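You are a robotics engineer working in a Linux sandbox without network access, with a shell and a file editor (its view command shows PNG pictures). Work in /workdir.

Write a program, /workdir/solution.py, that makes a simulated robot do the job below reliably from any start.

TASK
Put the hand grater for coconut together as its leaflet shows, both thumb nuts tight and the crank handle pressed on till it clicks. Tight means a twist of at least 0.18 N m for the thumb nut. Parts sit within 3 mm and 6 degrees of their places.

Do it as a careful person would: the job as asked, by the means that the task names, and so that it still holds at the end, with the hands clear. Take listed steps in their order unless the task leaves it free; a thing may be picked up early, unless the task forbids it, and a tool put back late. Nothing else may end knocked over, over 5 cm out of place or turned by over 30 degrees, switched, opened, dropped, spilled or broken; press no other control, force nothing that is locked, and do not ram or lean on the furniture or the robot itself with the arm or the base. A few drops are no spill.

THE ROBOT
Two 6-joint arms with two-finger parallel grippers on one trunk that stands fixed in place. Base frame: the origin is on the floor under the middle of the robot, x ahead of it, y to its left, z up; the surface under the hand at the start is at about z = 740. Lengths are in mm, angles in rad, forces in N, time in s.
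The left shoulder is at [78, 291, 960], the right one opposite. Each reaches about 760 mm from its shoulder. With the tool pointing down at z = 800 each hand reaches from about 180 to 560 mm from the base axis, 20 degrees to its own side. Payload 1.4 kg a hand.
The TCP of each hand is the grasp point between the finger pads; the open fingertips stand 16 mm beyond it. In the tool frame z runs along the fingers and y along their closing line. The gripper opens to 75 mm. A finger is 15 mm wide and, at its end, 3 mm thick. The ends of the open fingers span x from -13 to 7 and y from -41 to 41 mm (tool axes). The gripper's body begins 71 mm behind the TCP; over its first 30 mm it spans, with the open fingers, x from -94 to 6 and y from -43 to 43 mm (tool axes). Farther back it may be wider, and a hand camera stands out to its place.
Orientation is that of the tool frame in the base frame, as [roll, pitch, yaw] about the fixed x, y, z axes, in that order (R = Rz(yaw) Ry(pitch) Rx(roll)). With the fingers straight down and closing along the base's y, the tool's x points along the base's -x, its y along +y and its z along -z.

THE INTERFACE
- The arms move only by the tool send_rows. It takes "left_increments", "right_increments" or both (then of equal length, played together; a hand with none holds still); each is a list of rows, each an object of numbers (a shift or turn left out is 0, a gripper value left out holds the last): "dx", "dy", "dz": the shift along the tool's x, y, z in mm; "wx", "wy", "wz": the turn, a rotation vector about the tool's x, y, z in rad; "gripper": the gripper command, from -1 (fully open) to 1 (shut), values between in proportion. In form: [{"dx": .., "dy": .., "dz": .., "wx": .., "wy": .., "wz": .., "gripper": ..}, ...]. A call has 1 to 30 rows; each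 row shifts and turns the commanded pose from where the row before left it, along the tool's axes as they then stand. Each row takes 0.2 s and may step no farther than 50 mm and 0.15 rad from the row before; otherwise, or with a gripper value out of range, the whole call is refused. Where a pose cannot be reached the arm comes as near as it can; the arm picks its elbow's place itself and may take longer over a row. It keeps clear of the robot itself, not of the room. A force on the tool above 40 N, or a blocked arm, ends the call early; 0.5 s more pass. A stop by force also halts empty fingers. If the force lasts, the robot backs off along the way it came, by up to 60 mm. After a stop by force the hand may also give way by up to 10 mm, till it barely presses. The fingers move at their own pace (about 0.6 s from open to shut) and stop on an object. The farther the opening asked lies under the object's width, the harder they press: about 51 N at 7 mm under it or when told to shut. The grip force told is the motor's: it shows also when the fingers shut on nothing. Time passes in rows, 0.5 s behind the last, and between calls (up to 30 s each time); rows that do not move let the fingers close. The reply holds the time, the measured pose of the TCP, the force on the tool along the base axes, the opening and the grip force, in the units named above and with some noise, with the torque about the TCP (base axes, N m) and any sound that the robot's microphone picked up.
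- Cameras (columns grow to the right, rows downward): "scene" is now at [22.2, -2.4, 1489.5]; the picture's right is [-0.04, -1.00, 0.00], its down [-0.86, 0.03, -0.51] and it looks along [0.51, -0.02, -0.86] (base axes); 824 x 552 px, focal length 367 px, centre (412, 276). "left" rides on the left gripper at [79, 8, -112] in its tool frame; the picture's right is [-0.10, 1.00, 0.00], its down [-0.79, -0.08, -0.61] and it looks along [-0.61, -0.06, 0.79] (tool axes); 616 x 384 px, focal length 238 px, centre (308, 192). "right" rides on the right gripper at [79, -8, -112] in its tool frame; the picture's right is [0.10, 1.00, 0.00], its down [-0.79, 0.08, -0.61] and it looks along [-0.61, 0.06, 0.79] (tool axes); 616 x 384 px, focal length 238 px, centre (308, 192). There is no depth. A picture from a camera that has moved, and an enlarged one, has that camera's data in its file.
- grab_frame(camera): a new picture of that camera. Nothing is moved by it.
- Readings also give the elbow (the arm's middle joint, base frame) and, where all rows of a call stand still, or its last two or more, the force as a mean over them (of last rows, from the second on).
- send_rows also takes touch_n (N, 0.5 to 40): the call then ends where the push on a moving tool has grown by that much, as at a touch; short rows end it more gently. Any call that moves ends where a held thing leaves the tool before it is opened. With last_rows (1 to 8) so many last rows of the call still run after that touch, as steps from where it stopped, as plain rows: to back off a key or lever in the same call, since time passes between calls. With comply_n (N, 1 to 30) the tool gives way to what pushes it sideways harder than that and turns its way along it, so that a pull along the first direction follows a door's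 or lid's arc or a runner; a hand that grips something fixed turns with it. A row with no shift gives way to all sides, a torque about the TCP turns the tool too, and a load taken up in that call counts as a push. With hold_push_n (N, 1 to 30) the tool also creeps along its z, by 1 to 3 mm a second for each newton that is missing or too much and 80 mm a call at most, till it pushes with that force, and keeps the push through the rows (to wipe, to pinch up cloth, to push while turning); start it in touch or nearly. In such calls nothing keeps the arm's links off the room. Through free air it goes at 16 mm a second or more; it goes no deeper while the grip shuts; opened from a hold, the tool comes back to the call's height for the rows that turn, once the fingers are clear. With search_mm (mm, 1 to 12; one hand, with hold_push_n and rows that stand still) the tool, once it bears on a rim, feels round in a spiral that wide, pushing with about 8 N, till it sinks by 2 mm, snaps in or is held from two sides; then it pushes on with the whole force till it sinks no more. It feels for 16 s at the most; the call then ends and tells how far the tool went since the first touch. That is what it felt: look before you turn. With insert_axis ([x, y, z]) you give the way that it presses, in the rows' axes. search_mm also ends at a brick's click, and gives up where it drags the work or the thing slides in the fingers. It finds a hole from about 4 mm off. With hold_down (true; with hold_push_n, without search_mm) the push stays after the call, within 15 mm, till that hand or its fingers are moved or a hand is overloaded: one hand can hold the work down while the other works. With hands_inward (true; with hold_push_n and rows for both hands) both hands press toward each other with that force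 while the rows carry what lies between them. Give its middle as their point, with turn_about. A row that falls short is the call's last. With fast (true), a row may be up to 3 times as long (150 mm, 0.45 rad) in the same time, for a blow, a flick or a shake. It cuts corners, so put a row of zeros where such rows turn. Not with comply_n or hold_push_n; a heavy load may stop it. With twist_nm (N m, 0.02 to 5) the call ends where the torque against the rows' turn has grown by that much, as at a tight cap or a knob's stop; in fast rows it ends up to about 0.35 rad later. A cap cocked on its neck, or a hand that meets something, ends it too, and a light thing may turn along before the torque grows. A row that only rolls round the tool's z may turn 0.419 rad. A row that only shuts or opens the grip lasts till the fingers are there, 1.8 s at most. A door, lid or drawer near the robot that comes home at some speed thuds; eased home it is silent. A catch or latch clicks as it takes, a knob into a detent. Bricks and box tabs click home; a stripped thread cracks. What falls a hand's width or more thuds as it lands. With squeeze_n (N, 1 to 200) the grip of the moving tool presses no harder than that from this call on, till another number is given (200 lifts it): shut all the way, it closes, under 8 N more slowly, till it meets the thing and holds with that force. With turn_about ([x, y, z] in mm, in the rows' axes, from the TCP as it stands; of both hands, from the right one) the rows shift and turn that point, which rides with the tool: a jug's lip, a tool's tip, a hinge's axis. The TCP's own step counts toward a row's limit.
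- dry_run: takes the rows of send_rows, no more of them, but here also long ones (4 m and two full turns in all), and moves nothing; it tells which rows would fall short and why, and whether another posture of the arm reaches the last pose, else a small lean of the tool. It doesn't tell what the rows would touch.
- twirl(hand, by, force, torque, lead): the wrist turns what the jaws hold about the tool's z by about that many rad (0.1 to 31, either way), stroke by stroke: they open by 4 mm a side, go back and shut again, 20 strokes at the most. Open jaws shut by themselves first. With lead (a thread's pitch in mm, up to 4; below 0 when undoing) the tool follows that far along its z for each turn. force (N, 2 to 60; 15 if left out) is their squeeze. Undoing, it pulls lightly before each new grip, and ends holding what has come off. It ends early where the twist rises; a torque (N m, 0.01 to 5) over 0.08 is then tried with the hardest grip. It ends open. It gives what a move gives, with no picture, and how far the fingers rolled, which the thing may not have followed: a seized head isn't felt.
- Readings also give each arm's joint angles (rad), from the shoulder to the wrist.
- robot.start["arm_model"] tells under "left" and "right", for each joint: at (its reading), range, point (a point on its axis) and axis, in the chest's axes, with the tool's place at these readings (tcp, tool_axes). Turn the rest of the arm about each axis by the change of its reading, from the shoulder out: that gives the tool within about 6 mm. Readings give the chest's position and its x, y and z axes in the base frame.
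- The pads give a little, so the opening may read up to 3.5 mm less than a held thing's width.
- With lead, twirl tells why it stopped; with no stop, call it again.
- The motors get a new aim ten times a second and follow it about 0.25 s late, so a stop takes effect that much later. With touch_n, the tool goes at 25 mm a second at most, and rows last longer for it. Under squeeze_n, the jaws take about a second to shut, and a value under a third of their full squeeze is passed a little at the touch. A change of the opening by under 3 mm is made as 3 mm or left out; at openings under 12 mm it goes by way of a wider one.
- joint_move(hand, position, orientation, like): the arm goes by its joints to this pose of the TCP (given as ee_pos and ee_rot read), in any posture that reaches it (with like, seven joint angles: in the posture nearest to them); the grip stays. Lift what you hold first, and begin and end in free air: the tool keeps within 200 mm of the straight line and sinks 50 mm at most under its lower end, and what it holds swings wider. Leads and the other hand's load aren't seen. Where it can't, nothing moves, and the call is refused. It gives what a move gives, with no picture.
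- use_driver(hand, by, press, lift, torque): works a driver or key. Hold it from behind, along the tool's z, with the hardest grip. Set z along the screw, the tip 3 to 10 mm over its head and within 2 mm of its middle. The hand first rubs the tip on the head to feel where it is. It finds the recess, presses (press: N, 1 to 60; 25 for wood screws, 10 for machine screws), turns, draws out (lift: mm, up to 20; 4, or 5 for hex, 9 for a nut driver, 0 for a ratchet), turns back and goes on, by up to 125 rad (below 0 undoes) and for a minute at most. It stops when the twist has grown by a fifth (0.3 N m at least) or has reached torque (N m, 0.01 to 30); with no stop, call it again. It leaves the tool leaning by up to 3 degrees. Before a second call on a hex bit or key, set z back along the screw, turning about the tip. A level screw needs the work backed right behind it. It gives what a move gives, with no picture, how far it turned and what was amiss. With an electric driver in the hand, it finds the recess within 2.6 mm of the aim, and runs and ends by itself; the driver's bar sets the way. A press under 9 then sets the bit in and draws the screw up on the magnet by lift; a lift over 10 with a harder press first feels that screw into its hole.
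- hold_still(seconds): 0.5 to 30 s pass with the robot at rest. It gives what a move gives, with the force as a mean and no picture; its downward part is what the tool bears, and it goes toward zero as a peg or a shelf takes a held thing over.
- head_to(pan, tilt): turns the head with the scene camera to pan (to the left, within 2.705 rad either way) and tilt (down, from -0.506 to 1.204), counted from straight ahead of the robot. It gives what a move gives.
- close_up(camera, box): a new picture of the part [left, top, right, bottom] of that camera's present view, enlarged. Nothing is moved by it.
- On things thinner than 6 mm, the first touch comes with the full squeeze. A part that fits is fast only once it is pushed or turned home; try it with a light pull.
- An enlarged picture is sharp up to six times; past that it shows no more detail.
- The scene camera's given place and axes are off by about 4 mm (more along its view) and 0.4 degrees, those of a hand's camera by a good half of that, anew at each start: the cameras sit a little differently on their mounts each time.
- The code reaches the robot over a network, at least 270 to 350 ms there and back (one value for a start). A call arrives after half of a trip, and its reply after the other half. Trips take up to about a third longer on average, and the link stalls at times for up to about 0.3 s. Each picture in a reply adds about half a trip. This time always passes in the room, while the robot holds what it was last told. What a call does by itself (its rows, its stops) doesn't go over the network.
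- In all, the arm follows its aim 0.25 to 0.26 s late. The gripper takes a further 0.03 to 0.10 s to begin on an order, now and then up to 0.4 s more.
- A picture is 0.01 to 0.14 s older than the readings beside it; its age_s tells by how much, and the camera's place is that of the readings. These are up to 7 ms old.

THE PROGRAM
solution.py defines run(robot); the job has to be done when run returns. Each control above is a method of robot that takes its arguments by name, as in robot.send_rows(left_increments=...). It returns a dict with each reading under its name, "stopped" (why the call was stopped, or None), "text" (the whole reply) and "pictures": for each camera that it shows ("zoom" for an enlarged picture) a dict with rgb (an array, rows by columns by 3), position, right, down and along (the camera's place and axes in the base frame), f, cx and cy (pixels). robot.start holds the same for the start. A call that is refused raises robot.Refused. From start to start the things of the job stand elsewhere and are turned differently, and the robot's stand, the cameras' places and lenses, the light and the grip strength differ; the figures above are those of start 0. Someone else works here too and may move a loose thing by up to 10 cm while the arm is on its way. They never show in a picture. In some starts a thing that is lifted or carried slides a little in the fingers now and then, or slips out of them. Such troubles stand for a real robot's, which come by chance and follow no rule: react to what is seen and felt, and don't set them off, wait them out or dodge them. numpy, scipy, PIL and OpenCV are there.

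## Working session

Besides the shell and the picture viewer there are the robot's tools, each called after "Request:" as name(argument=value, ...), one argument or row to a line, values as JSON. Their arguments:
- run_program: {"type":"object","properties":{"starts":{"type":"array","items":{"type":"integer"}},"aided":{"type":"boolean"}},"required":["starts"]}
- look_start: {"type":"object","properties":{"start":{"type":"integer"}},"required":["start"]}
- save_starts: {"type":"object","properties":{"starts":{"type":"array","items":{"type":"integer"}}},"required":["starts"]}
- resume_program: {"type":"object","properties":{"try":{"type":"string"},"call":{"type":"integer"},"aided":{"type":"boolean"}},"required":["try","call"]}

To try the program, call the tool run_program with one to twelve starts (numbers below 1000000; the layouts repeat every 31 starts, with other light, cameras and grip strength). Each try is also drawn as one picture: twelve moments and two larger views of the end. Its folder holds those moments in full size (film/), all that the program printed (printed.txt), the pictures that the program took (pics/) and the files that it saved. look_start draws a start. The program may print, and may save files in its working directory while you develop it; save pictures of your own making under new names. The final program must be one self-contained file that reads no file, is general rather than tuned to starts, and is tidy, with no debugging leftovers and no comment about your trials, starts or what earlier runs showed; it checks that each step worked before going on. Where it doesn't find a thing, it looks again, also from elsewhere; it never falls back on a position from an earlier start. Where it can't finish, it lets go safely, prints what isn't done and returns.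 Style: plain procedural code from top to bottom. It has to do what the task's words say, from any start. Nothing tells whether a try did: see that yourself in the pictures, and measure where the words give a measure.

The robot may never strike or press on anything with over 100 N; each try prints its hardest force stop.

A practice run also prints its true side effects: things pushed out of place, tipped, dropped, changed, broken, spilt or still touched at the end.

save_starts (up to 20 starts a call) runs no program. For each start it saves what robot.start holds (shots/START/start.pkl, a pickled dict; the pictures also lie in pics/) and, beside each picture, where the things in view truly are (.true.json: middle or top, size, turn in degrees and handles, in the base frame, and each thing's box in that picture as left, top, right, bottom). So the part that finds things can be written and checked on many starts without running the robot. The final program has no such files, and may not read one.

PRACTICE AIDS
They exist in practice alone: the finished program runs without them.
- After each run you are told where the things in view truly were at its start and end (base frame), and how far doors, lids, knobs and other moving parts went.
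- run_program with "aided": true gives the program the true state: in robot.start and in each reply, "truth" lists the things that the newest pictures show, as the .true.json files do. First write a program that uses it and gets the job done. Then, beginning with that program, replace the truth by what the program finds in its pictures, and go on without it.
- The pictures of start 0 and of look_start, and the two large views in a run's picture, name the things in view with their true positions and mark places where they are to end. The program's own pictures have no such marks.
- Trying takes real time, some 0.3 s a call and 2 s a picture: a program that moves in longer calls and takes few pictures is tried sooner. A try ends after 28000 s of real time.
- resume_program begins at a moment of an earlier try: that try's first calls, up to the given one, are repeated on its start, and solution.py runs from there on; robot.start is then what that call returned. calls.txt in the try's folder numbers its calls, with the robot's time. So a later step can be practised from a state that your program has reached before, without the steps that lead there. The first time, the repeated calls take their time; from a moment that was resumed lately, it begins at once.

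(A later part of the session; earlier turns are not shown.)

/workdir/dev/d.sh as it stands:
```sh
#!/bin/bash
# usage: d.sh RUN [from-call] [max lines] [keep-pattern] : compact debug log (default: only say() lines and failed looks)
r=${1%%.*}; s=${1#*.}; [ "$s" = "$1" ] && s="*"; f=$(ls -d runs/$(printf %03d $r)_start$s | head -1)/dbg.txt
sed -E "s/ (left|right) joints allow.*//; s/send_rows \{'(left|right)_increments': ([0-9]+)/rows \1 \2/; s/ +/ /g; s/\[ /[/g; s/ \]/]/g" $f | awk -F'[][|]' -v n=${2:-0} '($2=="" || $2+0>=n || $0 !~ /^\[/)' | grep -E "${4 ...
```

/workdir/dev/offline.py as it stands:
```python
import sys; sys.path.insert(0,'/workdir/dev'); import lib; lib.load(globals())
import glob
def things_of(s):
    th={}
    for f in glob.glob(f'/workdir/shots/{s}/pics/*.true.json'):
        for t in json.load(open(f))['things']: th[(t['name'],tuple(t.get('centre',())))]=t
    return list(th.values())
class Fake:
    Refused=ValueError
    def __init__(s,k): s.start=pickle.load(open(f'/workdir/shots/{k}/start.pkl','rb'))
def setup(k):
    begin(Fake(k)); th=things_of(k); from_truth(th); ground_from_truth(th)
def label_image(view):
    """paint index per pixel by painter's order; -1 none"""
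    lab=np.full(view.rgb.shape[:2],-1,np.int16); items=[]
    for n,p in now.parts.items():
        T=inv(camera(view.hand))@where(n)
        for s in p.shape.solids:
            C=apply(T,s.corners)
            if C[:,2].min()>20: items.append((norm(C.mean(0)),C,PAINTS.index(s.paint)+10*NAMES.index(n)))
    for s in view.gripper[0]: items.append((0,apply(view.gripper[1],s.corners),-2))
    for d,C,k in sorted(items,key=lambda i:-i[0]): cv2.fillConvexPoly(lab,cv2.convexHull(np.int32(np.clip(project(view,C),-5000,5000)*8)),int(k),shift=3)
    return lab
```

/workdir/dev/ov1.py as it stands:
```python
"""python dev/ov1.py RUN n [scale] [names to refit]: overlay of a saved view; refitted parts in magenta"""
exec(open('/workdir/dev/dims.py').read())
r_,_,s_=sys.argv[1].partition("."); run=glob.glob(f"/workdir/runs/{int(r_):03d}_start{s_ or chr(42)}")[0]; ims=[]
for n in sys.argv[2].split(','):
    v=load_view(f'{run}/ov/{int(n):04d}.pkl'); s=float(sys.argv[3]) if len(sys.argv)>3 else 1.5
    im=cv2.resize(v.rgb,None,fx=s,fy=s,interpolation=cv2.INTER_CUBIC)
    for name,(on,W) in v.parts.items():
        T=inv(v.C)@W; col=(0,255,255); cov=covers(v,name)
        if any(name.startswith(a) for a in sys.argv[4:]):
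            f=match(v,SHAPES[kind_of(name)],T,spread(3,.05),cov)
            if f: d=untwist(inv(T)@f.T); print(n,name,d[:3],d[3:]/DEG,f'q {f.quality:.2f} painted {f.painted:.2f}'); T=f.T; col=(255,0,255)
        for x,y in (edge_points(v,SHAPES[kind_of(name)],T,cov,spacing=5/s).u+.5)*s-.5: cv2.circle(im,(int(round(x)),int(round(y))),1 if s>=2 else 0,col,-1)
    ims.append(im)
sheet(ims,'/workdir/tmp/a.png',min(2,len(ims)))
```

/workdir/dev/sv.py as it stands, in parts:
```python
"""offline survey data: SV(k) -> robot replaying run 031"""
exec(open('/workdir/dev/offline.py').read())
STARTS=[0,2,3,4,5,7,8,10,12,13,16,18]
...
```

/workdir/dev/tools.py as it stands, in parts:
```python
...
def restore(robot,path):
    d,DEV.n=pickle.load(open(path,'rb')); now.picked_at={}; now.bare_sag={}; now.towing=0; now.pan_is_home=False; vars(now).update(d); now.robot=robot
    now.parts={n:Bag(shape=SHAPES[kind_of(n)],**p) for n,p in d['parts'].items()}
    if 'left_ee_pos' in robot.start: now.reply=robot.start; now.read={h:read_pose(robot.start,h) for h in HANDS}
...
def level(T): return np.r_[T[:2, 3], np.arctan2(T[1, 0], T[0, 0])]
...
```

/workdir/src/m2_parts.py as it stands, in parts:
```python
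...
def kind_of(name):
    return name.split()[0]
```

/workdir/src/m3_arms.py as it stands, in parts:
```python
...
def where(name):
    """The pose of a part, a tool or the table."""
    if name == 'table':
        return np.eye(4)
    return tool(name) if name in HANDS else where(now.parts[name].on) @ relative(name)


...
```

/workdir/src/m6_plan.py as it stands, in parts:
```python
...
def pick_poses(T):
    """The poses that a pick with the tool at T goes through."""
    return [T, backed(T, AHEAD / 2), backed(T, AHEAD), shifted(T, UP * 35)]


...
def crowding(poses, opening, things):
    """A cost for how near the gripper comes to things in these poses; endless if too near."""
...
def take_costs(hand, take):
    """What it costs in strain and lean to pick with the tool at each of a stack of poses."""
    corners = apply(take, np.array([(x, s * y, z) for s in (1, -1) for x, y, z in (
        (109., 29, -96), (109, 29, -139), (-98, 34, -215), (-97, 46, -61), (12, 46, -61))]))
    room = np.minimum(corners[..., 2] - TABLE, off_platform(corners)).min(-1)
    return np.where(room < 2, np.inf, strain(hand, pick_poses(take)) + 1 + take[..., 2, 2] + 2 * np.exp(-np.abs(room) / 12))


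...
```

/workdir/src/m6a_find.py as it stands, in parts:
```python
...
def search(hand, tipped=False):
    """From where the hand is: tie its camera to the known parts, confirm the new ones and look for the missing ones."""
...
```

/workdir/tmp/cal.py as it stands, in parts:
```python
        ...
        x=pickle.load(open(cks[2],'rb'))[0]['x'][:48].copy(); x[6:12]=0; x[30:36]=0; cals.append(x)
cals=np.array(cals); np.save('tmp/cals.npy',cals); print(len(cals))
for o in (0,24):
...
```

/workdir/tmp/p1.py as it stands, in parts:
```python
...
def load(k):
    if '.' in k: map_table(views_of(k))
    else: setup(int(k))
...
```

```bash
cd /workdir; cat > tmp/p4.py <<'E'
"""pick feasibility of every part of every known layout under real calibrations"""
import sys
exec(open('/workdir/dev/offline.py').read())
def say(*a): pass
cals=np.load('tmp/cals.npy')
for k in range(20):
    setup(k); out=[]
    for n in NAMES[1:]:
        grips=GRIPS[kind_of(n)]; take=where(n)@np.array([g.T for g in grips]); crowd={}; counts=[]
        things=[(SHAPES[kind_of(m)],where(m)) for m in NAMES if m=='frame' or NAMES.index(m)>=NAMES.index(n)]
        for c in cals:
            now.x[:48]=c
            costs=np.min([take_costs(h,take) for h in HANDS],0); cnt=0
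            for g in np.argsort(costs):
                if costs[g]==np.inf or cnt>=6: break
                if g not in crowd: crowd[g]=crowding(pick_poses(take[g])[:3],grips[g].opening,things)
                cnt+=crowd[g]<np.inf
            counts.append(cnt)
        d=min(norm((where(n)[:3,3]-ARM_BASE[h][:3,3])[:2]) for h in HANDS)
        if min(counts)<4: out.append(f'{n} d{d:.0f} none:{np.sum(np.array(counts)==0)} few:{np.sum(np.array(counts)<4)}')
    far=max((min(norm((where(n)[:3,3]-ARM_BASE[h][:3,3])[:2]) for h in HANDS),n) for n in NAMES[1:])
    print(k,'far',round(far[0]),far[1],out,flush=True)
E
time python tmp/p4.py
```

```text
0 far 548 nut 2 []
1 far 468 pusher []
2 far 509 hopper []
3 far 569 hopper ['hopper d569 none:0 few:36']
4 far 548 hopper []
5 far 566 pusher []
6 far 484 hopper []
7 far 642 pusher ['roller d489 none:0 few:36', 'crank d511 none:0 few:36']
8 far 539 hopper []
9 far 478 hopper []
10 far 547 nut 2 []
11 far 571 pusher []
12 far 607 hopper ['hopper d607 none:0 few:36', 'nut 1 d574 none:0 few:36']
13 far 503 nut 1 []
14 far 562 pusher []
15 far 490 hopper []
16 far 565 nut 2 []
17 far 425 hopper ['block 2 d271 none:0 few:2']
18 far 537 pusher []
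19 far 519 hopper []
real	0m21.929s
user	0m24.086s
sys	0m0.056s
```

```bash
cd /workdir; dev/d.sh 48.33 405 75 | cut -c1-200
```

```text
[423|945] rows right 20, 'twist_nm': 0.25, 'squeeze_n': 20} pos [357.4 -23.9 894.9] F [-0.1 -0.9 0.2] M [0.12 -0.09 -0.07] w 26.2 g 16.3 STOP stopped in row 13 (right hand): the torque grew by the amo
[423|945] stroke 2098 85 False True 131.43961988247315 [0.12, -0.09, -0.07]
[427|956] rows right 29, 'twist_nm': 0.4, 'squeeze_n': 35} pos [357.1 -34.3 898.4] F [0.7 1.2 -0.7] M [-0.05 0.17 0.] w 26.0 g 32.7 STOP stopped in row 8 (right hand): the torque grew by the amount as
[427|956] stroke 2183 10 True True 131.20732763115723 [-0.05, 0.17, 0.0]
[429|959] CHECKPOINT 429 nut 1
[429|959] TRUTH frame [427.0, 24.0, 812.0] 169.0 | pan [-0.98 -0.19 36.] y0 t0 | block [60.01 0.46 104.] y-180 t0 | block [-61. -0.65 104.] y-180 t0 | roller [-14.32 0.27 100.] y-270 t90 | hopper [-1.
[429|959] DONE nut 1
[429|959] PLAN nut 2 right 3.28 [-1.37 0.37 19.59 0.31 2.34 -0.13] [-60. -55. 137. -0. -0. -1.83]
[435|970] reach 40 [1.87 0.07 -1.77] [-0.03 -0.05 0.18]
[443|987] mouth 12.0
[445|991] line up [1.05 0.98 14.33] [3.46 -2.26 0.2]
[447|995] look right ('nut 2', 'frame') ok=False f=238 1.5s corr 0.8mm 0.35deg hop 292/76/100/1.4
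[447|995] TROUBLE nut 2 the right camera does not find the nut 2 
[450|998] TROUBLE nut 2 no grip takes the nut 2 to its place 
[452|1029] TROUBLE nut 2 no grip takes the nut 2 to its place 
[461|1081] look right ('nut 2',) ok=False f=724 1.5s corr 1.8mm 0.22deg fra 75/67/89/0.3 pus 257/23/100/2.7! cra 30/29/100/1.2!
[463|1089] look right ('nut 2',) ok=False f=720 1.7s corr 0.4mm 0.11deg pus 104/24/75/3.3!
[466|1094] sighting nut 2 0.71 [445. -205. 0.] [0. 0. 0.]
[466|1094] view right missing [] unsure ['nut 2']
[469|1100] confirm nut 2 0.74
[469|1100] view right missing [] unsure []
[469|1100] MOVE nut 2 right 5.98 [-8.02 -2.15 26.66 -0.3 2.25 0.14] [340. -200. -1.05]
[475|1116] reach 32 [1.43 -0.46 0.35] [0.02 -0.12 -0.14]
[490|1142] PLAN nut 2 left 1.48 [-1.73 0. 20. 0. 2.62 0.] [-60. -55. 137. 0. 0. 2.36]
[497|1161] reach 40 [-2.01 2.06 -1.13] [0.24 -0.15 0.41]
[505|1180] mouth 11.0
[507|1184] line up [1.79 -0.93 11.01] [0. -0.35 -0.03]
[509|1188] line up [0.44 0.41 11.75] [0.11 -0.11 0.04]
[511|1192] advance 0 1 [-1.23 1.27 -0.52] [0.36 0.33 0.09]
[514|1197] STROKES left 155 90 [-5.23 0. 27.56 0. 2.62 0.]
[599|1477] rows left 10, 'twist_nm': 0.25, 'squeeze_n': 20} pos [493.4 73.8 898.1] F [0.8 -0.4 1.3] M [0.14 -0.1 -0.13] w 26.7 g 16.2 STOP stopped in row 4 (left hand): the torque grew by the amount a
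[599|1477] stroke 2184 10 False True 131.1214743030988 [0.14, -0.1, -0.13]
[603|1488] rows left 29, 'twist_nm': 0.4, 'squeeze_n': 35} pos [498.2 69.8 902.] F [0.4 0.4 0.6] M [0.04 -0.11 -0.04] w 26.0 g 31.8 STOP stopped in row 9 (left hand): the torque grew by the amount ask
[603|1488] stroke 2193 11 True True 130.9694648763525 [0.04, -0.11, -0.04]
[605|1491] CHECKPOINT 605 nut 2
[605|1491] TRUTH frame [427.0, 24.0, 812.0] 169.0 | pan [-0.98 -0.19 36.] y0 t0 | block [60.01 0.46 104.] y-180 t0 | block [-61. -0.65 104.] y-180 t0 | roller [-14.32 0.27 100.] y-270 t90 | hopper [-1
[605|1491] DONE nut 2
[605|1491] PLAN crank right 2.75 [21.7 5.93 -22.27 1.58 -1.58 0.91] [-88. 0. 100. 0. 2.72 1.57]
[608|1499] look right ('crank',) ok=False f=724 1.7s corr 1.3mm 0.33deg fra 186/74/100/1.4 pus 38/38/100/2.1! cra 251/25/42/2.5!
[608|1499] TROUBLE crank the right camera does not find the crank 
[610|1502] look right ('crank',) ok=False f=724 1.3s corr 1.5mm 0.21deg fra 365/77/100/0.8 pan 69/71/93/3.0 pus 113/31/100/2.6! cra 208/26/37/2.3!
[612|1507] look right ('crank',) ok=False f=721 1.6s corr 1.0mm 0.22deg fra 123/84/100/0.2 hop 56/87/100/1.1 pus 133/34/100/2.9! cra 223/34/66/3.2!
[615|1512] sighting crank 0.74 [310.42 -78.18 -1.4] [88. 0. 0.]
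[616|1512] sighting crank 0 [314.58 -101.82 1.75] [88. 0. 0.]
[616|1512] view right missing [] unsure ['crank']
[619|1520] confirm crank 0.62
[619|1520] view right missing [] unsure []
[619|1520] MOVE crank right 4.73 [50.66 10.18 -55. -0.27 -2.08 2.08] [317.92 -108.18 -1.4]
[625|1531] reach 28 [-0.09 -1.49 -0.33] [0.02 0.19 -0.17]
[640|1554] PLAN crank right 1.92 [21.7 7.53 -24.64 1.34 -1.34 1.12] [-88. 0. 100. 0. 2.9 1.2]
[646|1565] reach 28 [-0.12 0.4 0.29] [0.2 0.27 -0.06]
[654|1584] mouth 22.0
[656|1588] line up [-21.72 1.34 -0.05] [-0.24 0. 0.41]
[658|1592] line up [-22.53 0.1 1.54] [0.15 0.07 0.03]
[660|1595] line up [-21.4 0.16 -2.51] [0.16 0.05 -0.03]
[662|1599] line up [-22.25 -0.87 1.73] [-0.16 -0.1 0.23]
[664|1602] line up [-22.07 0.78 -1.5] [0.15 -0.03 -0.03]
[666|1606] line up [-22.21 0.07 1.21] [0.03 0.13 0.03]
[668|1610] advance 11.0 0 [-11.89 0.09 1.1] [-0.09 0.02 -0.16]
[670|1614] advance 0 3 [0.43 1.28 0.27] [0.04 0.21 0.38]
[671|1619] pressed 22 snap
[675|1624] CHECKPOINT 675 crank
[675|1624] TRUTH frame [427.0, 24.0, 812.0] 169.0 | pan [-0.98 -0.19 36.] y0 t0 | block [60.01 0.46 104.] y-180 t0 | block [-61. -0.65 104.] y-180 t0 | roller [-13.14 -0.52 100.] y-270 t90 | hopper [-
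[675|1624] DONE crank
[675|1624] PLAN pusher right 1.27 [-1.22 -1.22 72. -1.01 2.44 0.27] [0. 0. 5.5 0. 0. 0.]
[677|1626] look right ('pusher',) ok=False f=720 1.4s corr 2.0mm 0.33deg fra 372/63/81/0.9 pan 47/82/72/0.9 pus 267/28/100/3.0!
[677|1626] TROUBLE pusher the right camera does not find the pusher 
[679|1630] look right ('pusher',) ok=False f=724 1.3s corr 1.1mm 0.30deg fra 164/68/95/0.6 pus 252/37/100/4.5! cra 41/29/61/1.0!
[681|1635] look right ('pusher',) ok=False f=721 1.4s corr 2.0mm 0.28deg fra 269/69/100/0.9 hop 72/80/100/0.6 pan 146/72/100/1.7 pus 228/35/100/3.6!
[684|1637] sighting pusher 0.75 [469.5 -127. 0.63] [0. 0. 0.]
[685|1637] sighting pusher 0 [436.71 -139.87 0.52] [0. 81.8 0.]
[686|1637] sighting pusher 0 [469.5 -127. 2.2] [0. 0. 0.]
[686|1637] view right missing [] unsure ['pusher']
[689|1647] confirm pusher 0.73
[689|1647] view right missing [] unsure []
```

```bash
cd /workdir; grep -n "look\|MOVE\|TOW\|PLAN\|DONE" runs/048_start33/dbg.txt | grep -o "^[0-9]*:\[[0-9|]*\]\|MOVE.*\|TOW.*\|PLAN [a-z 12]*\|pus [0-9/.!]*\|cra [0-9/.!]*" | tr '\n' ' ' | sed 's/[0-9]*:\[/\n[/g' | grep "pus\|cra\|MOVE\|TOW\|PLAN" | cut -c1-120 | awk 'NR<=110' | tr '\n' ';' | cut -c1-6000; python dev/ov1.py 48.33 443,445,447,450 1.2
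```

```text
[35|39] pus 64/74/92/0.6 cra 19/64/95/0.2 ;[43|54] pus 75/69/100/1.1 cra 59/78/95/0.9 ;[48|60] pus 94/70/100/0.5 cra 72/73/100/0.8 ;[50|68] pus 108/74/100/1.0 cra 57/83/93/0.6 ;[52|74] pus 135/67/100/1.9 cra 20/77/95/1.3 ;[52|74] PLAN pan left 1 ;[107|188] TOW right [-135.    0.    0.] ['roller', 'block 2', 'nut 1'] [ 60.    51.53 110.71   1.82   1.82  -0.66] 1.8 5;[107|188] MOVE roller left 1.33 [0.   0.   0.   0.   3.14 0.  ] [380.  240.    0.7] ;[112|204] cra 17/77/94/0.9 ;[129|236] TOW right [-135.    0.    0.] ['block 2', 'nut 1'] [ 60.    51.53 110.71   1.82   1.82  -0.66] 1.8 593.3106771;[129|236] MOVE block 2 right 0.98 [ -0.   -16.    33.     2.22  -2.22  -0.  ] [ 340.   -200.     -0.35] ;[143|266] cra 27/58/100/1.5 ;[145|270] cra 13/84/100/0.3 ;[151|278] cra 23/75/100/0.4 ;[151|278] TOW left [-120.   15.    0.] ['nut 1'] [ 60.   -48.71 113.53  -1.7   -1.7   -0.79] 1.9 593.0509957696588 476.7;[151|278] MOVE nut 1 left 1.96 [ 1.    1.73 21.    2.72  1.57  0.  ] [340.   300.    -2.79] ;[154|293] cra 257/69/99/2.2 ;[156|295] cra 159/75/99/0.9 ;[158|298] cra 113/76/97/0.7 ;[163|307] cra 84/74/98/1.0 ;[174|328] TOW right [-135.    0.    0.] [] [ 60.    51.53 110.71   1.82   1.82  -0.66] 1.8 593.3953746314369 470.2306310;[219|420] PLAN block 1 left  ;[233|448] pus 120/72/96/2.0 ;[235|452] pus 122/73/93/1.2 ;[237|456] pus 120/73/84/0.6 ;[239|459] pus 123/74/89/0.6 ;[242|470] pus 123/75/93/0.7 ;[244|474] pus 114/74/100/0.4 ;[246|478] pus 91/77/96/0.6 ;[250|483] pus 108/75/93/0.3 cra 25/77/68/0.2 ;[250|483] MOVE block 2 right 1.31 [ -0.   -16.    33.     2.22  -2.22  -0.  ] [ 340.   -200.     -0.35] ;[253|495] pus 30/83/100/0.4 cra 28/73/100/1.4 ;[255|497] cra 21/69/100/0.3 ;[257|500] cra 22/70/100/1.2 ;[262|509] cra 21/79/100/0.5 ;[264|511] cra 20/71/100/0.4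 ;[272|523] cra 21/82/100/0.3 ;[272|523] PLAN block 2 left  ;[286|561] pus 85/76/95/0.4 cra 75/77/55/1.3 ;[288|565] pus 74/76/96/0.9 cra 73/77/56/1.2 ;[290|569] pus 58/77/100/0.4 cra 61/74/61/0.9 ;[292|573] pus 55/72/100/0.4 cra 39/73/72/0.7 ;[294|577] pus 49/78/100/0.4 cra 19/73/58/0.1 ;[298|582] pus 62/76/89/0.4 cra 35/74/63/1.1 ;[298|582] PLAN roller left 1 ;[312|613] pus 169/80/100/0.8 cra 98/81/100/0.8 ;[314|616] pus 171/79/100/0.7 cra 74/80/81/1.0 ;[316|620] pus 177/80/100/0.4 cra 78/77/100/0.7 ;[318|624] pus 173/79/100/0.3 cra 86/80/100/0.7 ;[320|629] pus 115/79/99/0.9 cra 89/82/99/0.8 ;[324|634] pus 175/76/100/0.4 cra 123/78/100/0.8 ;[324|634] PLAN hopper left 1 ;[337|660] pus 100/73/75/0.3 ;[352|686] pus 14/69/86/0.8 ;[352|686] PLAN nut 1 left  ;[367|723] pus 196/73/97/2.0 cra 113/73/63/0.7 ;[369|727] pus 184/75/91/1.0 cra 81/72/62/0.8 ;[371|731] pus 185/73/91/1.0 cra 69/75/62/0.5 ;[429|959] PLAN nut 2 right  ;[431|964] pus 111/79/100/0.7 ;[433|967] pus 56/78/98/0.5 ;[435|970] pus 44/84/70/0.4 ;[440|978] pus 48/75/85/0.4 ;[461|1081] pus 257/23/100/2.7! cra 30/29/100/1.2! ;[463|1089] pus 104/24/75/3.3! ;[465|1094] pus 108/38/100/1.7! cra 80/34/39/0.6! ;[468|1100] pus 33/34/76/2.2! ;[469|1100] MOVE nut 2 right 5.98 [-8.02 -2.15 26.66 -0.3   2.25  0.14] [ 340.   -200.     -1.05] ;[471|1110] pus 189/34/100/1.9! ;[473|1112] pus 114/45/81/2.1! ;[475|1116] pus 86/42/66/1.7! ;[480|1124] pus 139/45/87/1.6! ;[482|1129] pus 37/32/46/0.7! ;[484|1133] pus 38/39/32/0.2! ;[486|1136] pus 35/50/20/1.4! ;[490|1142] pus 29/47/45/1.1! ;[490|1142] PLAN nut 2 left 1 ;[605|1491] PLAN crank right 2 ;[608|1499] pus 38/38/100/2.1! cra 251/25/42/2.5! ;[610|1502] pus 113/31/100/2.6! cra 208/26/37/2.3! ;[612|1507] pus 133/34/100/2.9! cra 223/34/66/3.2! ;[614|1512] pus 60/35/100/2.0! ;[618|1520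] pus 102/40/100/0.7! cra 71/78/100/1.7 ;[619|1520] MOVE crank right 4.73 [ 50.66  10.18 -55.    -0.27  -2.08   2.08] [ 317.92 -108.18   -1.4 ] ;[621|1525] cra 242/74/96/1.4 ;[623|1528] cra 246/71/95/1.8 ;[625|1531] cra 245/66/96/1.1 ;[630|1539] pus 13/40/100/1.2! cra 211/74/95/1.5 ;[632|1542] pus 23/28/100/1.7! cra 209/73/90/0.3 ;[634|1546] cra 210/69/99/0.6 ;[636|1549] cra 209/74/94/0.4 ;[640|1554] cra 246/72/98/1.2 ;[640|1554] PLAN crank right 1 ;[642|1559] cra 257/74/99/1.0 ;[644|1562] cra 250/72/98/1.0 ;[646|1565] cra 231/71/97/1.4 ;[651|1573] pus 13/16/100/0.5! cra 136/74/99/2.1 ;[654|1584] cra 107/80/82/0.7 ;[656|1588] cra 107/79/79/0.6 ;[658|1592] cra 92/79/77/0.3 ;[660|1595] cra 92/78/79/0.2 ;[662|1599] cra 108/79/81/0.5 ;[664|1602] cra 108/79/83/0.5 ;[666|1606] cra 92/79/80/0.2 ;[668|1610] cra 108/78/81/0.4 ;[670|1614] cra 92/79/75/0.1 ;[672|1619] cra 93/78/78/0.4 ;[675|1624] PLAN pusher right 1 ;[677|1626] pus 267/28/100/3.0! ;[679|1630] pus 252/37/100/4.5! cra 41/29/61/1.0! ;
```

View /workdir/tmp/a.png

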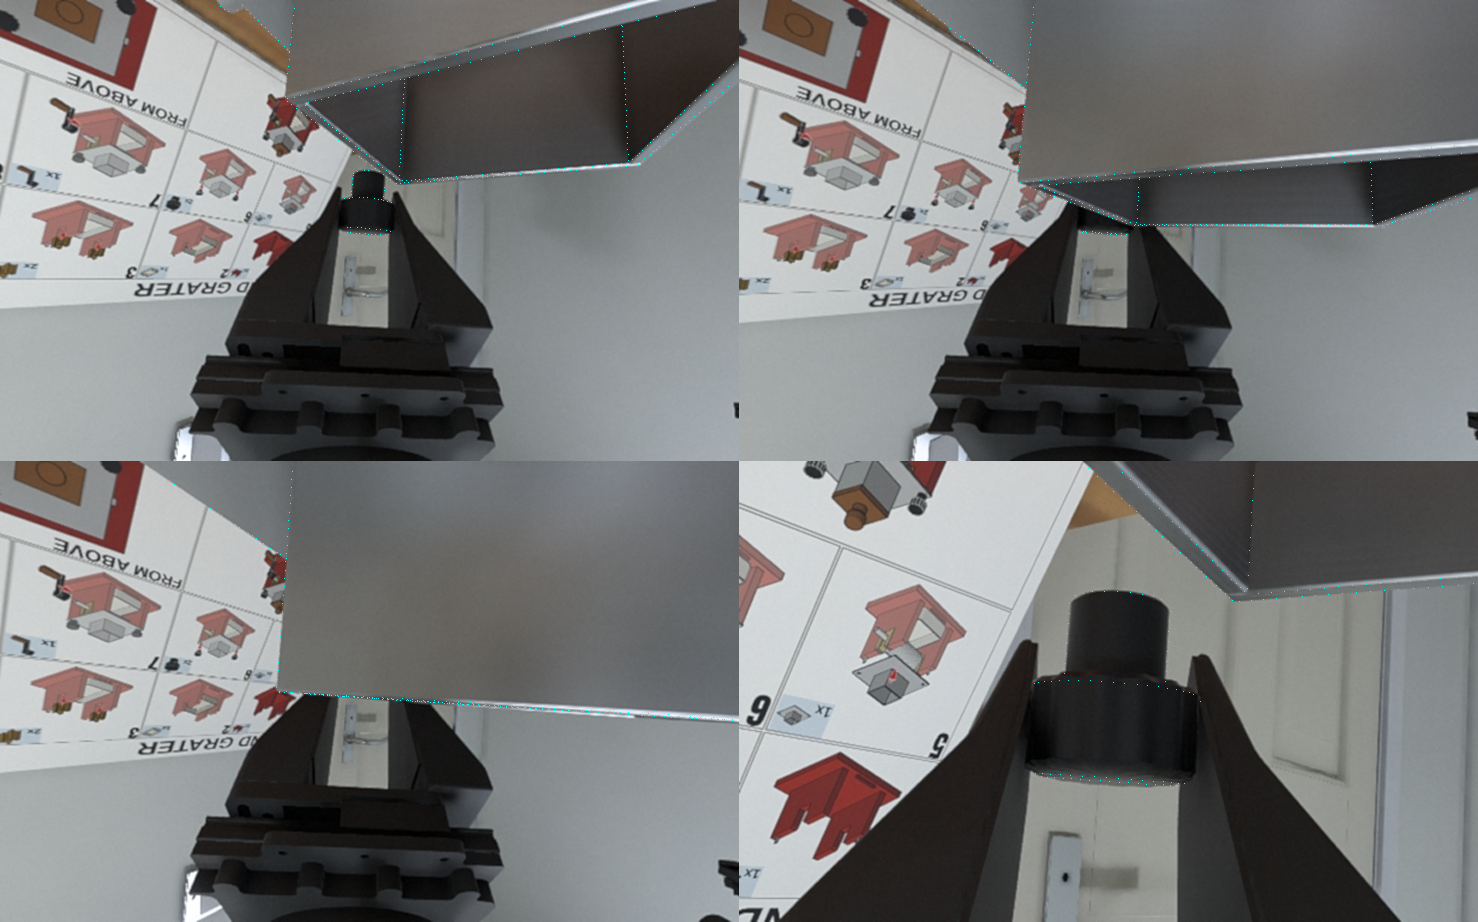

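```bash
cd /workdir; grep -n "^\[4[345][0-9]|\|^\[46[01]|" runs/048_start33/dbg.txt | cut -c1-260; cat > tmp/r3.py <<'E'
import sys; sys.path.insert(0,'/workdir/dev'); import lib; lib.load(globals())
for ck in (429,605,675):
    restore(Bag(start={}),f'runs/048_start33/ck{ck}.pkl')
    print(ck,*[(n,np.round(level(where(n)),1)) for n in ('pusher','crank','nut 2','frame')])
L=pickle.load(open('runs/048_start33/log.pkl','rb'))
for e in L[428:466]:
    for t in e['reply'].get('truth') or []:
        if t['name'] in('wooden pusher','crank handle'): print(e['n'],t['name'],t['centre'],t['yaw'])
E
python tmp/r3.py
```

```text
560:[430|964] send_rows {'right_increments': 19} pos [ 412.5 -196.8  861.9] F [-0.5 -0.8  0.7] M [-0.03  0.01  0.03] w 42.0 g 0.0  right joints allow a turn about the tool's z of: [1.396, -2.793]
561:[431|964] look right ('nut 2',) ok=True f=720 1.3s corr 1.4mm 0.34deg pus 111/79/100/0.7 nut2 84/74/96/1.2
562:[432|967] send_rows {'right_increments': 3} pos [ 416.5 -196.3  791.8] F [-0.5 -0.4  1. ] M [-0.01  0.02  0.  ] w 42.0 g 0.2  right joints allow a turn about the tool's z of: [1.396, -2.793]
563:[433|967] look right ('nut 2',) ok=True f=721 1.0s corr 0.8mm 0.30deg pus 56/78/98/0.5 nut2 70/79/100/1.0
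564:[434|970] send_rows {'right_increments': 9} pos [ 420.3 -198.3  780.8] F [0.7 0.  0.1] M [0.02 0.01 0.  ] w 42.0 g 0.1  right joints allow a turn about the tool's z of: [1.396, -2.793]
565:[435|970] look right ('nut 2',) ok=True f=721 1.1s corr 0.2mm 0.11deg pus 44/84/70/0.4 nut2 69/79/100/0.9
566:[435|970] reach 40 [ 1.87  0.07 -1.77] [-0.03 -0.05  0.18]
567:[436|974] send_rows {'right_increments': 12} pos [ 446.  -203.5  752.4] F [-0.3  0.  -0.2] M [ 0.01  0.02 -0.03] w 42.0 g 0.0  right joints allow a turn about the tool's z of: [1.396, -2.793]
568:[437|975] send_rows {'right_increments': 1, 'squeeze_n': 200} pos [ 445.8 -203.9  752.1] F [0.8 0.  0. ] M [0.01 0.01 0.  ] w 25.6 g 55.7  right joints allow a turn about the tool's z of: [1.396, -2.793]
569:[438|977] hold_still {'seconds': 0.5} 
570:[439|978] send_rows {'right_increments': 3} pos [ 445.4 -203.8  784.7] F [ 0.1  0.5 -1.7] M [-0.01 -0.04  0.  ] w 25.6 g 56.1  right joints allow a turn about the tool's z of: [1.396, -2.793]
571:[440|978] look right ('nut 2',) ok=True f=721 1.3s corr 0.3mm 0.09deg pus 48/75/85/0.4 nut2 49/72/100/0.9
572:[441|984] send_rows {'right_increments': 20} pos [494.5  61.  917.7] F [-1.2 -1.  -0.6] M [ 0.    0.03 -0.02] w 25.6 g 56.0  right joints allow a turn about the tool's z of: [2.094, -1.92]
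573:[442|987] send_rows {'right_increments': 9} pos [496.8  63.1 917.3] F [-0.1 -0.5  0.3] M [-0.04 -0.01  0.01] w 25.6 g 55.8  right joints allow a turn about the tool's z of: [2.094, -1.92]
574:[443|987] look right ('nut 2', 'frame') ok=True f=238 2.1s corr 0.8mm 0.15deg hop 321/70/97/0.9 nut2 50/68/100/0.4
575:[443|987] mouth 12.0
576:[444|991] send_rows {'right_increments': 10} pos [497.9  63.7 902.6] F [ 0.1 -0.2  0.4] M [0. 0. 0.] w 25.6 g 56.0  right joints allow a turn about the tool's z of: [2.094, -1.92]
577:[445|991] look right ('nut 2', 'frame') ok=True f=238 1.6s corr 0.7mm 0.15deg hop 306/71/92/0.7 nut2 20/84/100/1.9
578:[445|991] line up [ 1.05  0.98 14.33] [ 3.46 -2.26  0.2 ]
579:[446|995] send_rows {'right_increments': 9} pos [498.6  63.9 899.4] F [-1.1 -0.9 -0.5] M [ 0.01 -0.01 -0.01] w 25.6 g 55.9  right joints allow a turn about the tool's z of: [2.094, -1.92]
580:[447|995] look right ('nut 2', 'frame') ok=False f=238 1.5s corr 0.8mm 0.35deg hop 292/76/100/1.4
581:[447|995] TROUBLE nut 2 the right camera does not find the nut 2 
582:[448|997] hold_still {'seconds': 0.8} 
583:[449|998] send_rows {'right_increments': 2} pos [498.8  62.7 921.5] F [-3.  -2.3 -1.3] M [ 0.02 -0.05  0.01] w 25.6 g 55.8  right joints allow a turn about the tool's z of: [2.094, -1.92]
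584:[450|998] look right ('nut 2',) ok=True f=721 1.5s corr 1.8mm 0.35deg hop 91/81/100/1.2 nut2 52/74/100/1.0
585:[450|998] TROUBLE nut 2 no grip takes the nut 2 to its place 
586:[451|1029] hold_still {'seconds': 0.8} 
587:[452|1029] look right ('nut 2',) ok=True f=721 2.4s corr 0.5mm 0.07deg hop 90/80/100/0.6 nut2 52/75/100/0.3
588:[452|1029] TROUBLE nut 2 no grip takes the nut 2 to its place 
589:[453|1061] hold_still {'seconds': 0.8} 
590:[454|1061] look right ('nut 2',) ok=True f=721 1.7s corr 0.2mm 0.03deg hop 89/81/100/0.5 nut2 52/75/100/0.2
591:[455|1066] send_rows {'right_increments': 18} pos [ 448.2 -201.3  791.5] F [0.4 0.  0.9] M [0.01 0.02 0.  ] w 25.6 g 56.0  right joints allow a turn about the tool's z of: [1.396, -2.793]
592:[456|1070] send_rows {'right_increments': 14} pos [ 447.8 -202.1  756.1] F [-1.2  0.9 -0.6] M [ 0.02 -0.02 -0.06] w 25.6 g 55.9  right joints allow a turn about the tool's z of: [1.396, -2.618]
593:[457|1071] send_rows {'right_increments': 1} pos [ 447.5 -202.   755.9] F [ 0.3 -0.1 -0.5] M [ 0.02 -0.03  0.01] w 25.6 g 55.7  right joints allow a turn about the tool's z of: [1.396, -2.618]
594:[458|1072] send_rows {'right_increments': 1} pos [ 447.8 -201.7  756. ] F [ 0.1  0.7 -0.7] M [0. 0. 0.] w 39.6 g 0.1  right joints allow a turn about the tool's z of: [1.396, -2.618]
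595:[459|1074] send_rows {'right_increments': 5} pos [ 420.9 -195.3  788.7] F [ 0.5 -0.2 -0.5] M [ 0.02 -0.01 -0.04] w 39.6 g 0.1  right joints allow a turn about the tool's z of: [1.396, -2.793]
596:[460|1081] send_rows {'right_increments': 29} pos [ 423.6 -184.6 1007.2] F [ 0.  -0.9  0.9] M [-0.02  0.03  0.  ] w 0.0 g 42.9  right joints allow a turn about the tool's z of: [0.175, -0.349]
597:[461|1081] look right ('nut 2',) ok=False f=724 1.5s corr 1.8mm 0.22deg fra 75/67/89/0.3 pus 257/23/100/2.7! cra 30/29/100/1.2!
429 ('pusher', array([ 467.3, -126.1,    0.6])) ('crank', array([309.4, -80.4,  -1.4])) ('nut 2', array([ 443.5, -206.7,    0. ])) ('frame', array([430. ,  21.8,   2.9]))
605 ('pusher', array([ 474.5, -155.3,    0.3])) ('crank', array([ 326.4, -100.8,   -1.1])) ('nut 2', array([499.7,  64.5,   2.9])) ('frame', array([429.8,  22.7,   2.9]))
675 ('pusher', array([ 474.4, -155.4,    0.3])) ('crank', array([516. ,   5.4,  -0.2])) ('nut 2', array([500.4,  64.4,   2.9])) ('frame', array([431.4,  22.8,   2.9]))
429 wooden pusher [465.0, -124.0, 781.0] 35.0
429 crank handle [340.0, -107.0, 753.0] 11.0
430 wooden pusher [465.0, -124.0, 781.0] 35.0
430 crank handle [340.0, -107.0, 753.0] 11.0
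431 wooden pusher [465.0, -124.0, 781.0] 35.0
431 crank handle [340.0, -107.0, 753.0] 11.0
432 wooden pusher [465.0, -124.0, 781.0] 35.0
432 crank handle [340.0, -107.0, 753.0] 11.0
433 wooden pusher [465.0, -124.0, 781.0] 35.0
433 crank handle [340.0, -107.0, 753.0] 11.0
434 wooden pusher [465.0, -124.0, 781.0] 35.0
434 crank handle [340.0, -107.0, 753.0] 11.0
435 wooden pusher [465.0, -124.0, 781.0] 35.0
435 crank handle [340.0, -107.0, 753.0] 11.0
436 wooden pusher [465.0, -124.0, 781.0] 35.0
436 crank handle [340.0, -107.0, 753.0] 11.0
437 wooden pusher [465.0, -124.0, 781.0] 35.0
437 crank handle [340.0, -107.0, 753.0] 11.0
438 wooden pusher [465.0, -124.0, 781.0] 35.0
438 crank handle [340.0, -107.0, 753.0] 11.0
439 wooden pusher [465.0, -124.0, 781.0] 35.0
439 crank handle [340.0, -107.0, 753.0] 11.0
440 wooden pusher [465.0, -124.0, 781.0] 35.0
440 crank handle [340.0, -107.0, 753.0] 11.0
441 wooden pusher [465.0, -124.0, 781.0] 35.0
441 crank handle [340.0, -107.0, 753.0] 11.0
442 wooden pusher [465.0, -124.0, 781.0] 35.0
442 crank handle [340.0, -107.0, 753.0] 11.0
443 wooden pusher [465.0, -124.0, 781.0] 35.0
443 crank handle [340.0, -107.0, 753.0] 11.0
444 wooden pusher [465.0, -124.0, 781.0] 35.0
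444 crank handle [340.0, -107.0, 753.0] 11.0
445 wooden pusher [465.0, -124.0, 781.0] 35.0
445 crank handle [340.0, -107.0, 753.0] 11.0
446 wooden pusher [465.0, -124.0, 781.0] 35.0
446 crank handle [340.0, -107.0, 753.0] 11.0
447 wooden pusher [465.0, -124.0, 781.0] 35.0
447 crank handle [340.0, -107.0, 753.0] 11.0
448 wooden pusher [465.0, -124.0, 781.0] 35.0
448 crank handle [340.0, -107.0, 753.0] 11.0
449 wooden pusher [465.0, -124.0, 781.0] 35.0
449 crank handle [340.0, -107.0, 753.0] 11.0
450 wooden pusher [465.0, -124.0, 781.0] 35.0
450 crank handle [340.0, -107.0, 753.0] 11.0
451 wooden pusher [465.0, -124.0, 781.0] 35.0
451 crank handle [340.0, -107.0, 753.0] 11.0
452 wooden pusher [465.0, -124.0, 781.0] 35.0
452 crank handle [340.0, -107.0, 753.0] 11.0
453 wooden pusher [465.0, -124.0, 781.0] 35.0
453 crank handle [340.0, -107.0, 753.0] 11.0
454 wooden pusher [465.0, -124.0, 781.0] 35.0
454 crank handle [340.0, -107.0, 753.0] 11.0
455 wooden pusher [465.0, -124.0, 781.0] 35.0
455 crank handle [340.0, -107.0, 753.0] 11.0
456 wooden pusher [465.0, -124.0, 781.0] 35.0
456 crank handle [340.0, -107.0, 753.0] 11.0
457 wooden pusher [465.0, -124.0, 781.0] 35.0
457 crank handle [340.0, -107.0, 753.0] 11.0
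458 wooden pusher [465.0, -124.0, 781.0] 35.0
458 crank handle [340.0, -107.0, 753.0] 11.0
459 wooden pusher [465.0, -124.0, 781.0] 35.0
459 crank handle [340.0, -107.0, 753.0] 11.0
460 wooden pusher [465.0, -124.0, 781.0] 35.0
460 crank handle [340.0, -107.0, 753.0] 11.0
461 wooden pusher [465.0, -124.0, 781.0] 35.0
461 crank handle [340.0, -107.0, 753.0] 11.0
462 wooden pusher [465.0, -124.0, 781.0] 35.0
462 crank handle [340.0, -107.0, 753.0] 11.0
463 wooden pusher [465.0, -124.0, 781.0] 35.0
463 crank handle [340.0, -107.0, 753.0] 11.0
464 wooden pusher [465.0, -124.0, 781.0] 35.0
464 crank handle [340.0, -107.0, 753.0] 11.0
465 wooden pusher [465.0, -124.0, 781.0] 35.0
465 crank handle [340.0, -107.0, 753.0] 11.0
466 wooden pusher [465.0, -124.0, 781.0] 35.0
466 crank handle [340.0, -107.0, 753.0] 11.0
```

```bash
cd /workdir; cat runs/04[58]_*/dbg.txt | python -c "
import sys,re,collections
c=collections.defaultdict(list); last=''
for l in sys.stdin:
    if '] look' in l: last=l
    if '] advance 0' in l or '] reach' in l or '] seated' in l:
        m=re.search(r'look (\w+) \((.*?)\) ok=\w+ f=(\d+)',last)
        n=m.group(2).split(',')[0].strip(\" '\"); f=int(m.group(3))
        key={'frame':'fra','hopper':'hop','pan':'pan','roller':'rol','crank':'cra','pusher':'pus'}.get(n, n[:3]+n[-1])
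        k=re.search(key+r' (\d+)/',last)
        if k: c[(l.split()[1],n.split()[0])].append((int(k.group(1)),f))
for k in sorted(c): v=sorted(c[k]); print(k,len(v),v[:8],'median',v[len(v)//2])
"
```

```text
('advance', 'block') 41 [(39, 325), (72, 337), (73, 340), (78, 308), (94, 305), (94, 307), (99, 305), (106, 344)] median (154, 325)
('advance', 'crank') 21 [(92, 305), (93, 374), (95, 371), (97, 331), (97, 370), (98, 332), (102, 319), (103, 342)] median (113, 335)
('advance', 'hopper') 20 [(399, 238), (496, 238), (503, 238), (584, 337), (586, 346), (587, 342), (592, 348), (595, 347)] median (604, 361)
('advance', 'nut') 49 [(14, 238), (17, 238), (26, 238), (29, 238), (34, 238), (37, 238), (38, 238), (39, 404)] median (45, 340)
('advance', 'pan') 26 [(18, 238), (37, 238), (38, 238), (38, 238), (39, 238), (43, 238), (44, 238), (45, 238)] median (195, 306)
('advance', 'pusher') 19 [(118, 380), (141, 365), (144, 404), (144, 412), (146, 409), (156, 408), (164, 405), (167, 405)] median (168, 405)
('advance', 'roller') 20 [(93, 238), (100, 238), (103, 238), (104, 238), (110, 238), (110, 238), (111, 238), (111, 238)] median (117, 238)
('reach', 'block') 59 [(189, 721), (195, 724), (201, 720), (264, 720), (281, 724), (288, 721), (342, 721), (343, 721)] median (403, 720)
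('reach', 'crank') 29 [(178, 684), (179, 677), (181, 615), (182, 592), (184, 686), (196, 610), (214, 602), (215, 606)] median (231, 659)
('reach', 'frame') 21 [(390, 363), (443, 361), (454, 367), (530, 391), (574, 401), (578, 405), (619, 389), (626, 431)] median (642, 380)
('reach', 'hopper') 30 [(611, 472), (618, 469), (647, 469), (647, 471), (650, 476), (657, 479), (681, 461), (682, 456)] median (692, 456)
('reach', 'nut') 60 [(56, 721), (56, 724), (57, 720), (57, 720), (57, 721), (57, 721), (57, 721), (57, 721)] median (68, 721)
('reach', 'pan') 23 [(565, 485), (567, 474), (569, 483), (570, 464), (571, 482), (572, 465), (572, 467), (575, 472)] median (579, 487)
('reach', 'pusher') 32 [(148, 654), (218, 558), (219, 554), (219, 558), (219, 721), (222, 704), (233, 552), (246, 607)] median (269, 520)
('reach', 'roller') 38 [(278, 344), (278, 373), (279, 345), (280, 339), (280, 369), (281, 345), (281, 371), (283, 341)] median (302, 400)
('seated', 'block') 41 [(99, 349), (127, 372), (129, 364), (134, 346), (142, 347), (142, 349), (143, 332), (160, 335)] median (189, 390)
('seated', 'hopper') 20 [(497, 320), (608, 384), (611, 372), (648, 392), (654, 462), (661, 449), (663, 438), (666, 448)] median (689, 444)
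('seated', 'pusher') 19 [(144, 424), (149, 238), (167, 466), (172, 469), (179, 456), (188, 459), (192, 471), (193, 474)] median (194, 476)
('seated', 'roller') 20 [(139, 332), (156, 343), (158, 340), (163, 346), (165, 342), (167, 346), (168, 350), (169, 343)] median (171, 342)
```

```bash
cd /workdir; for d in runs/04[2-8]_*; do grep TRUTH $d/dbg.txt | tail -1 | grep -o "| crank[^|]*" | tr '\n' ' '; grep "PLAN crank" $d/dbg.txt | tail -1 | grep -o "\[[^]]*\]$" | tr -s ' ' | tr '\n' ' '; echo $d; done | grep crank; cat start0/pics/000_scene.true.json 2>/dev/null | head -c 1500; ls start0/pics shots/0/pics
```

```text
| crank [120.2    1.39  73.  ] y90 t90  [-88. 0. 100. 0. 2.49 1.91] runs/042_start12
| crank [120.6    0.61  73.  ] y90 t90  [-88. 0. 100. 0. 2.49 1.91] runs/043_start11
| crank [120.54  -3.6   73.  ] y270 t90  [-88. 0. 100. 0. 2.72 1.57] runs/043_start14
| crank [121.06  -1.26  73.  ] y270 t90  [-88. 0. 100. 0. 2.49 1.91] runs/043_start15
| crank [120.35   0.84  73.  ] y-269 t90  [-88. 0. 100. 0. 2.49 1.91] runs/043_start2
| crank [120.82   1.21  73.  ] y91 t90  [-88. 0. 100. 0. 2.49 1.91] runs/043_start5
| crank [121.15   0.34  73.  ] y90 t90  [-88. 0. 100. 0. 2.49 1.91] runs/043_start6
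| crank [120.21  -4.15  73.  ] y-90 t90  [-88. 0. 100. 0. 2.72 1.57] runs/044_start10
| crank [120.19   1.82  73.  ] y91 t90  [-88. 0. 100. 0. 2.49 1.91] runs/044_start13
| crank [120.02  -3.47  73.  ] y270 t90  [-88. 0. 100. 0. 2.72 1.57] runs/044_start16
| crank [120.27   0.39  73.  ] y90 t90  [-88. 0. 100. 0. 2.49 1.91] runs/044_start18
| crank [-120.82   -1.21   73.  ] y-89 t90  [-88. 0. 100. 0. 2.49 1.91] runs/044_start19
| crank [-120.3   -25.72  113.  ] y-90 t90  [ 88. 0. 100. 2.09 0. 0. ] runs/044_start2
| crank [119.94   0.39  73.  ] y90 t90  [-88. 0. 100. 0. 2.49 1.91] runs/044_start4
| crank [120.67   0.97  73.  ] y91 t90  [-88. 0. 100. 0. 2.49 1.91] runs/045_start17
| crank [-121.34   -1.12   73.  ] y-89 t90  [-88. 0. 100. 0. 2.49 1.91] runs/045_start31
| crank [120.07  -0.19  73.  ] y90 t90  [-88. 0. 100. 0. 2.49 1.91] runs/045_start32
| crank [-120.49   -1.95   73.  ] y-89 t90  [-88. 0. 100. 0. 2.49 1.91] runs/045_start34
| crank [120.6    0.61  73.  ] y266 t90  [-88. 0. 100. 0. 2.49 1.91] runs/045_start37
| crank [120.9  -6.1  74. ] y270 t90  [-88. 0. 100. 0. 2.22 2.22] runs/045_start42
| crank [120.41   0.5   73.  ] y90 t90  [-88. 0. 100. 0. 2.49 1.91] runs/045_start46
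| crank [120.86  -2.2   73.  ] y-90 t90  [-88. 0. 100. 0. 2.72 1.57] runs/045_start7
| crank [120.41  -0.5   73.  ] y90 t90  [-88. 0. 100. 0. 2.49 1.91] runs/045_start8
| crank [-121.31  -20.52  118.  ] y-90 t90  [-88. 0. 100. 0. 2.9 1.2] runs/048_start33
| crank [121.18   2.25  73.  ] y91 t90  [-88. 0. 100. 0. 2.49 1.91] runs/048_start35
| crank [119.63   1.96  73.  ] y91 t90  [-88. 0. 100. 0. 2.49 1.91] runs/048_start36
| crank [119.93   1.71  73.  ] y91 t90  [-88. 0. 100. 0. 2.49 1.91] runs/048_start39
| crank [120.03  -1.18  73.  ] y270 t90  [-88. 0. 100. 0. 2.49 1.91] runs/048_start40
| crank [119.82  -2.93  73.  ] y-90 t90  [-88. 0. 100. 0. 2.72 1.57] runs/048_start41
| crank [119.82   0.61  73.  ] y270 t90  [-88. 0. 100. 0. 2.49 1.91] runs/048_start44
| crank [120.2    1.39  73.  ] y91 t90  [-88. 0. 100. 0. 2.72 1.57] runs/048_start45
| crank [120.68  -2.49  73.  ] y271 t90  [-88. 0. 100. 0. 2.72 1.57] runs/048_start47
| crank [120.2   -2.16  73.  ] y270 t90  [-88. 0. 100. 0. 2.49 1.91] runs/048_start48
shots/0/pics:
000_left.json
000_left.png
000_left.true.json
000_right.json
000_right.png
000_right.true.json
000_scene.json
000_scene.png
000_scene.true.json

start0/pics:
000_left.json
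000_left.png
000_right.json
000_right.png
000_scene.json
000_scene.png
```

```bash
cd /workdir; ls runs/048_start33 runs/048_start33/film | tr '\n' ' '; python dev/ov1.py 48.33 654,672,$(ls runs/048_start33/ov/*.pkl | tail -1 | grep -o "[0-9]*.pkl" | cut -d. -f1) 1.2; grep "^\[67[1-5]|" runs/048_start33/dbg.txt | cut -c1-250
```

```text
runs/048_start33: calls.txt ck107.pkl ck219.pkl ck250.pkl ck298.pkl ck324.pkl ck352.pkl ck429.pkl ck52.pkl ck605.pkl ck675.pkl ck715.pkl dbg.txt film film.png log.pkl ov pics printed.txt solution.py  runs/048_start33/film: 00_0s.png 01_54s.png 02_91s.png 03_162s.png 04_266s.png 05_378s.png 06_590s.png 07_773s.png 08_958s.png 09_1212s.png 10_1419s.png 11_1701s.png [671|1619] send_rows {'right_increments': 15} pos [534.3  15.2 854.6] F [ 0.1 -0.8  0. ] M [-0.07 -0.16  0.1 ] w 5.9 g 56.8  right joints allow a turn about the tool's z of: [2.618, -1.396] heard: snap
[671|1619] pressed 22 snap
[672|1619] look right ('crank', 'frame') ok=True f=305 1.8s corr 0.3mm 0.07deg fra 225/74/90/0.4 hop 210/76/92/0.6 pan 34/69/100/1.2 rol 55/69/69/0.3 cra 93/78/78/0.4 blo1 36/72/72/0.6 blo2 172/77/67/0.3 nut2 33/74/100/0.5
[673|1621] send_rows {'right_increments': 1} pos [535.   15.2 854.8] F [ 1.1 -0.7 -0.1] M [-0.04 -0.04  0.08] w 5.7 g 56.1  right joints allow a turn about the tool's z of: [2.618, -1.396]
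[674|1622] send_rows {'right_increments': 1} pos [535.3  15.1 854.7] F [ 0.2 -0.4  0.3] M [ 0.02 -0.02 -0.01] w 16.8 g 0.0  right joints allow a turn about the tool's z of: [2.618, -1.396]
[675|1624] send_rows {'right_increments': 4} pos [530.4  -9.8 871. ] F [ 2.1  0.2 -0.4] M [-0.01  0.02  0.02] w 16.8 g 0.0  right joints allow a turn about the tool's z of: [2.793, -1.396]
[675|1624] CHECKPOINT 675 crank
[675|1624] TRUTH frame [427.0, 24.0, 812.0] 169.0 | pan [-0.98 -0.19 36.  ] y0 t0 | block [ 60.01   0.46 104.  ] y-180 t0 | block [-61.    -0.65 104.  ] y-180 t0 | roller [-13.14  -0.52 100.  ] y-270 t90 | hopper [ -1.17   0.79 153.  ] y0 t0 | crank 
[675|1624] DONE crank
[675|1624] PLAN pusher right 1.27 [-1.22 -1.22 72.   -1.01  2.44  0.27] [0.  0.  5.5 0.  0.  0. ]
```

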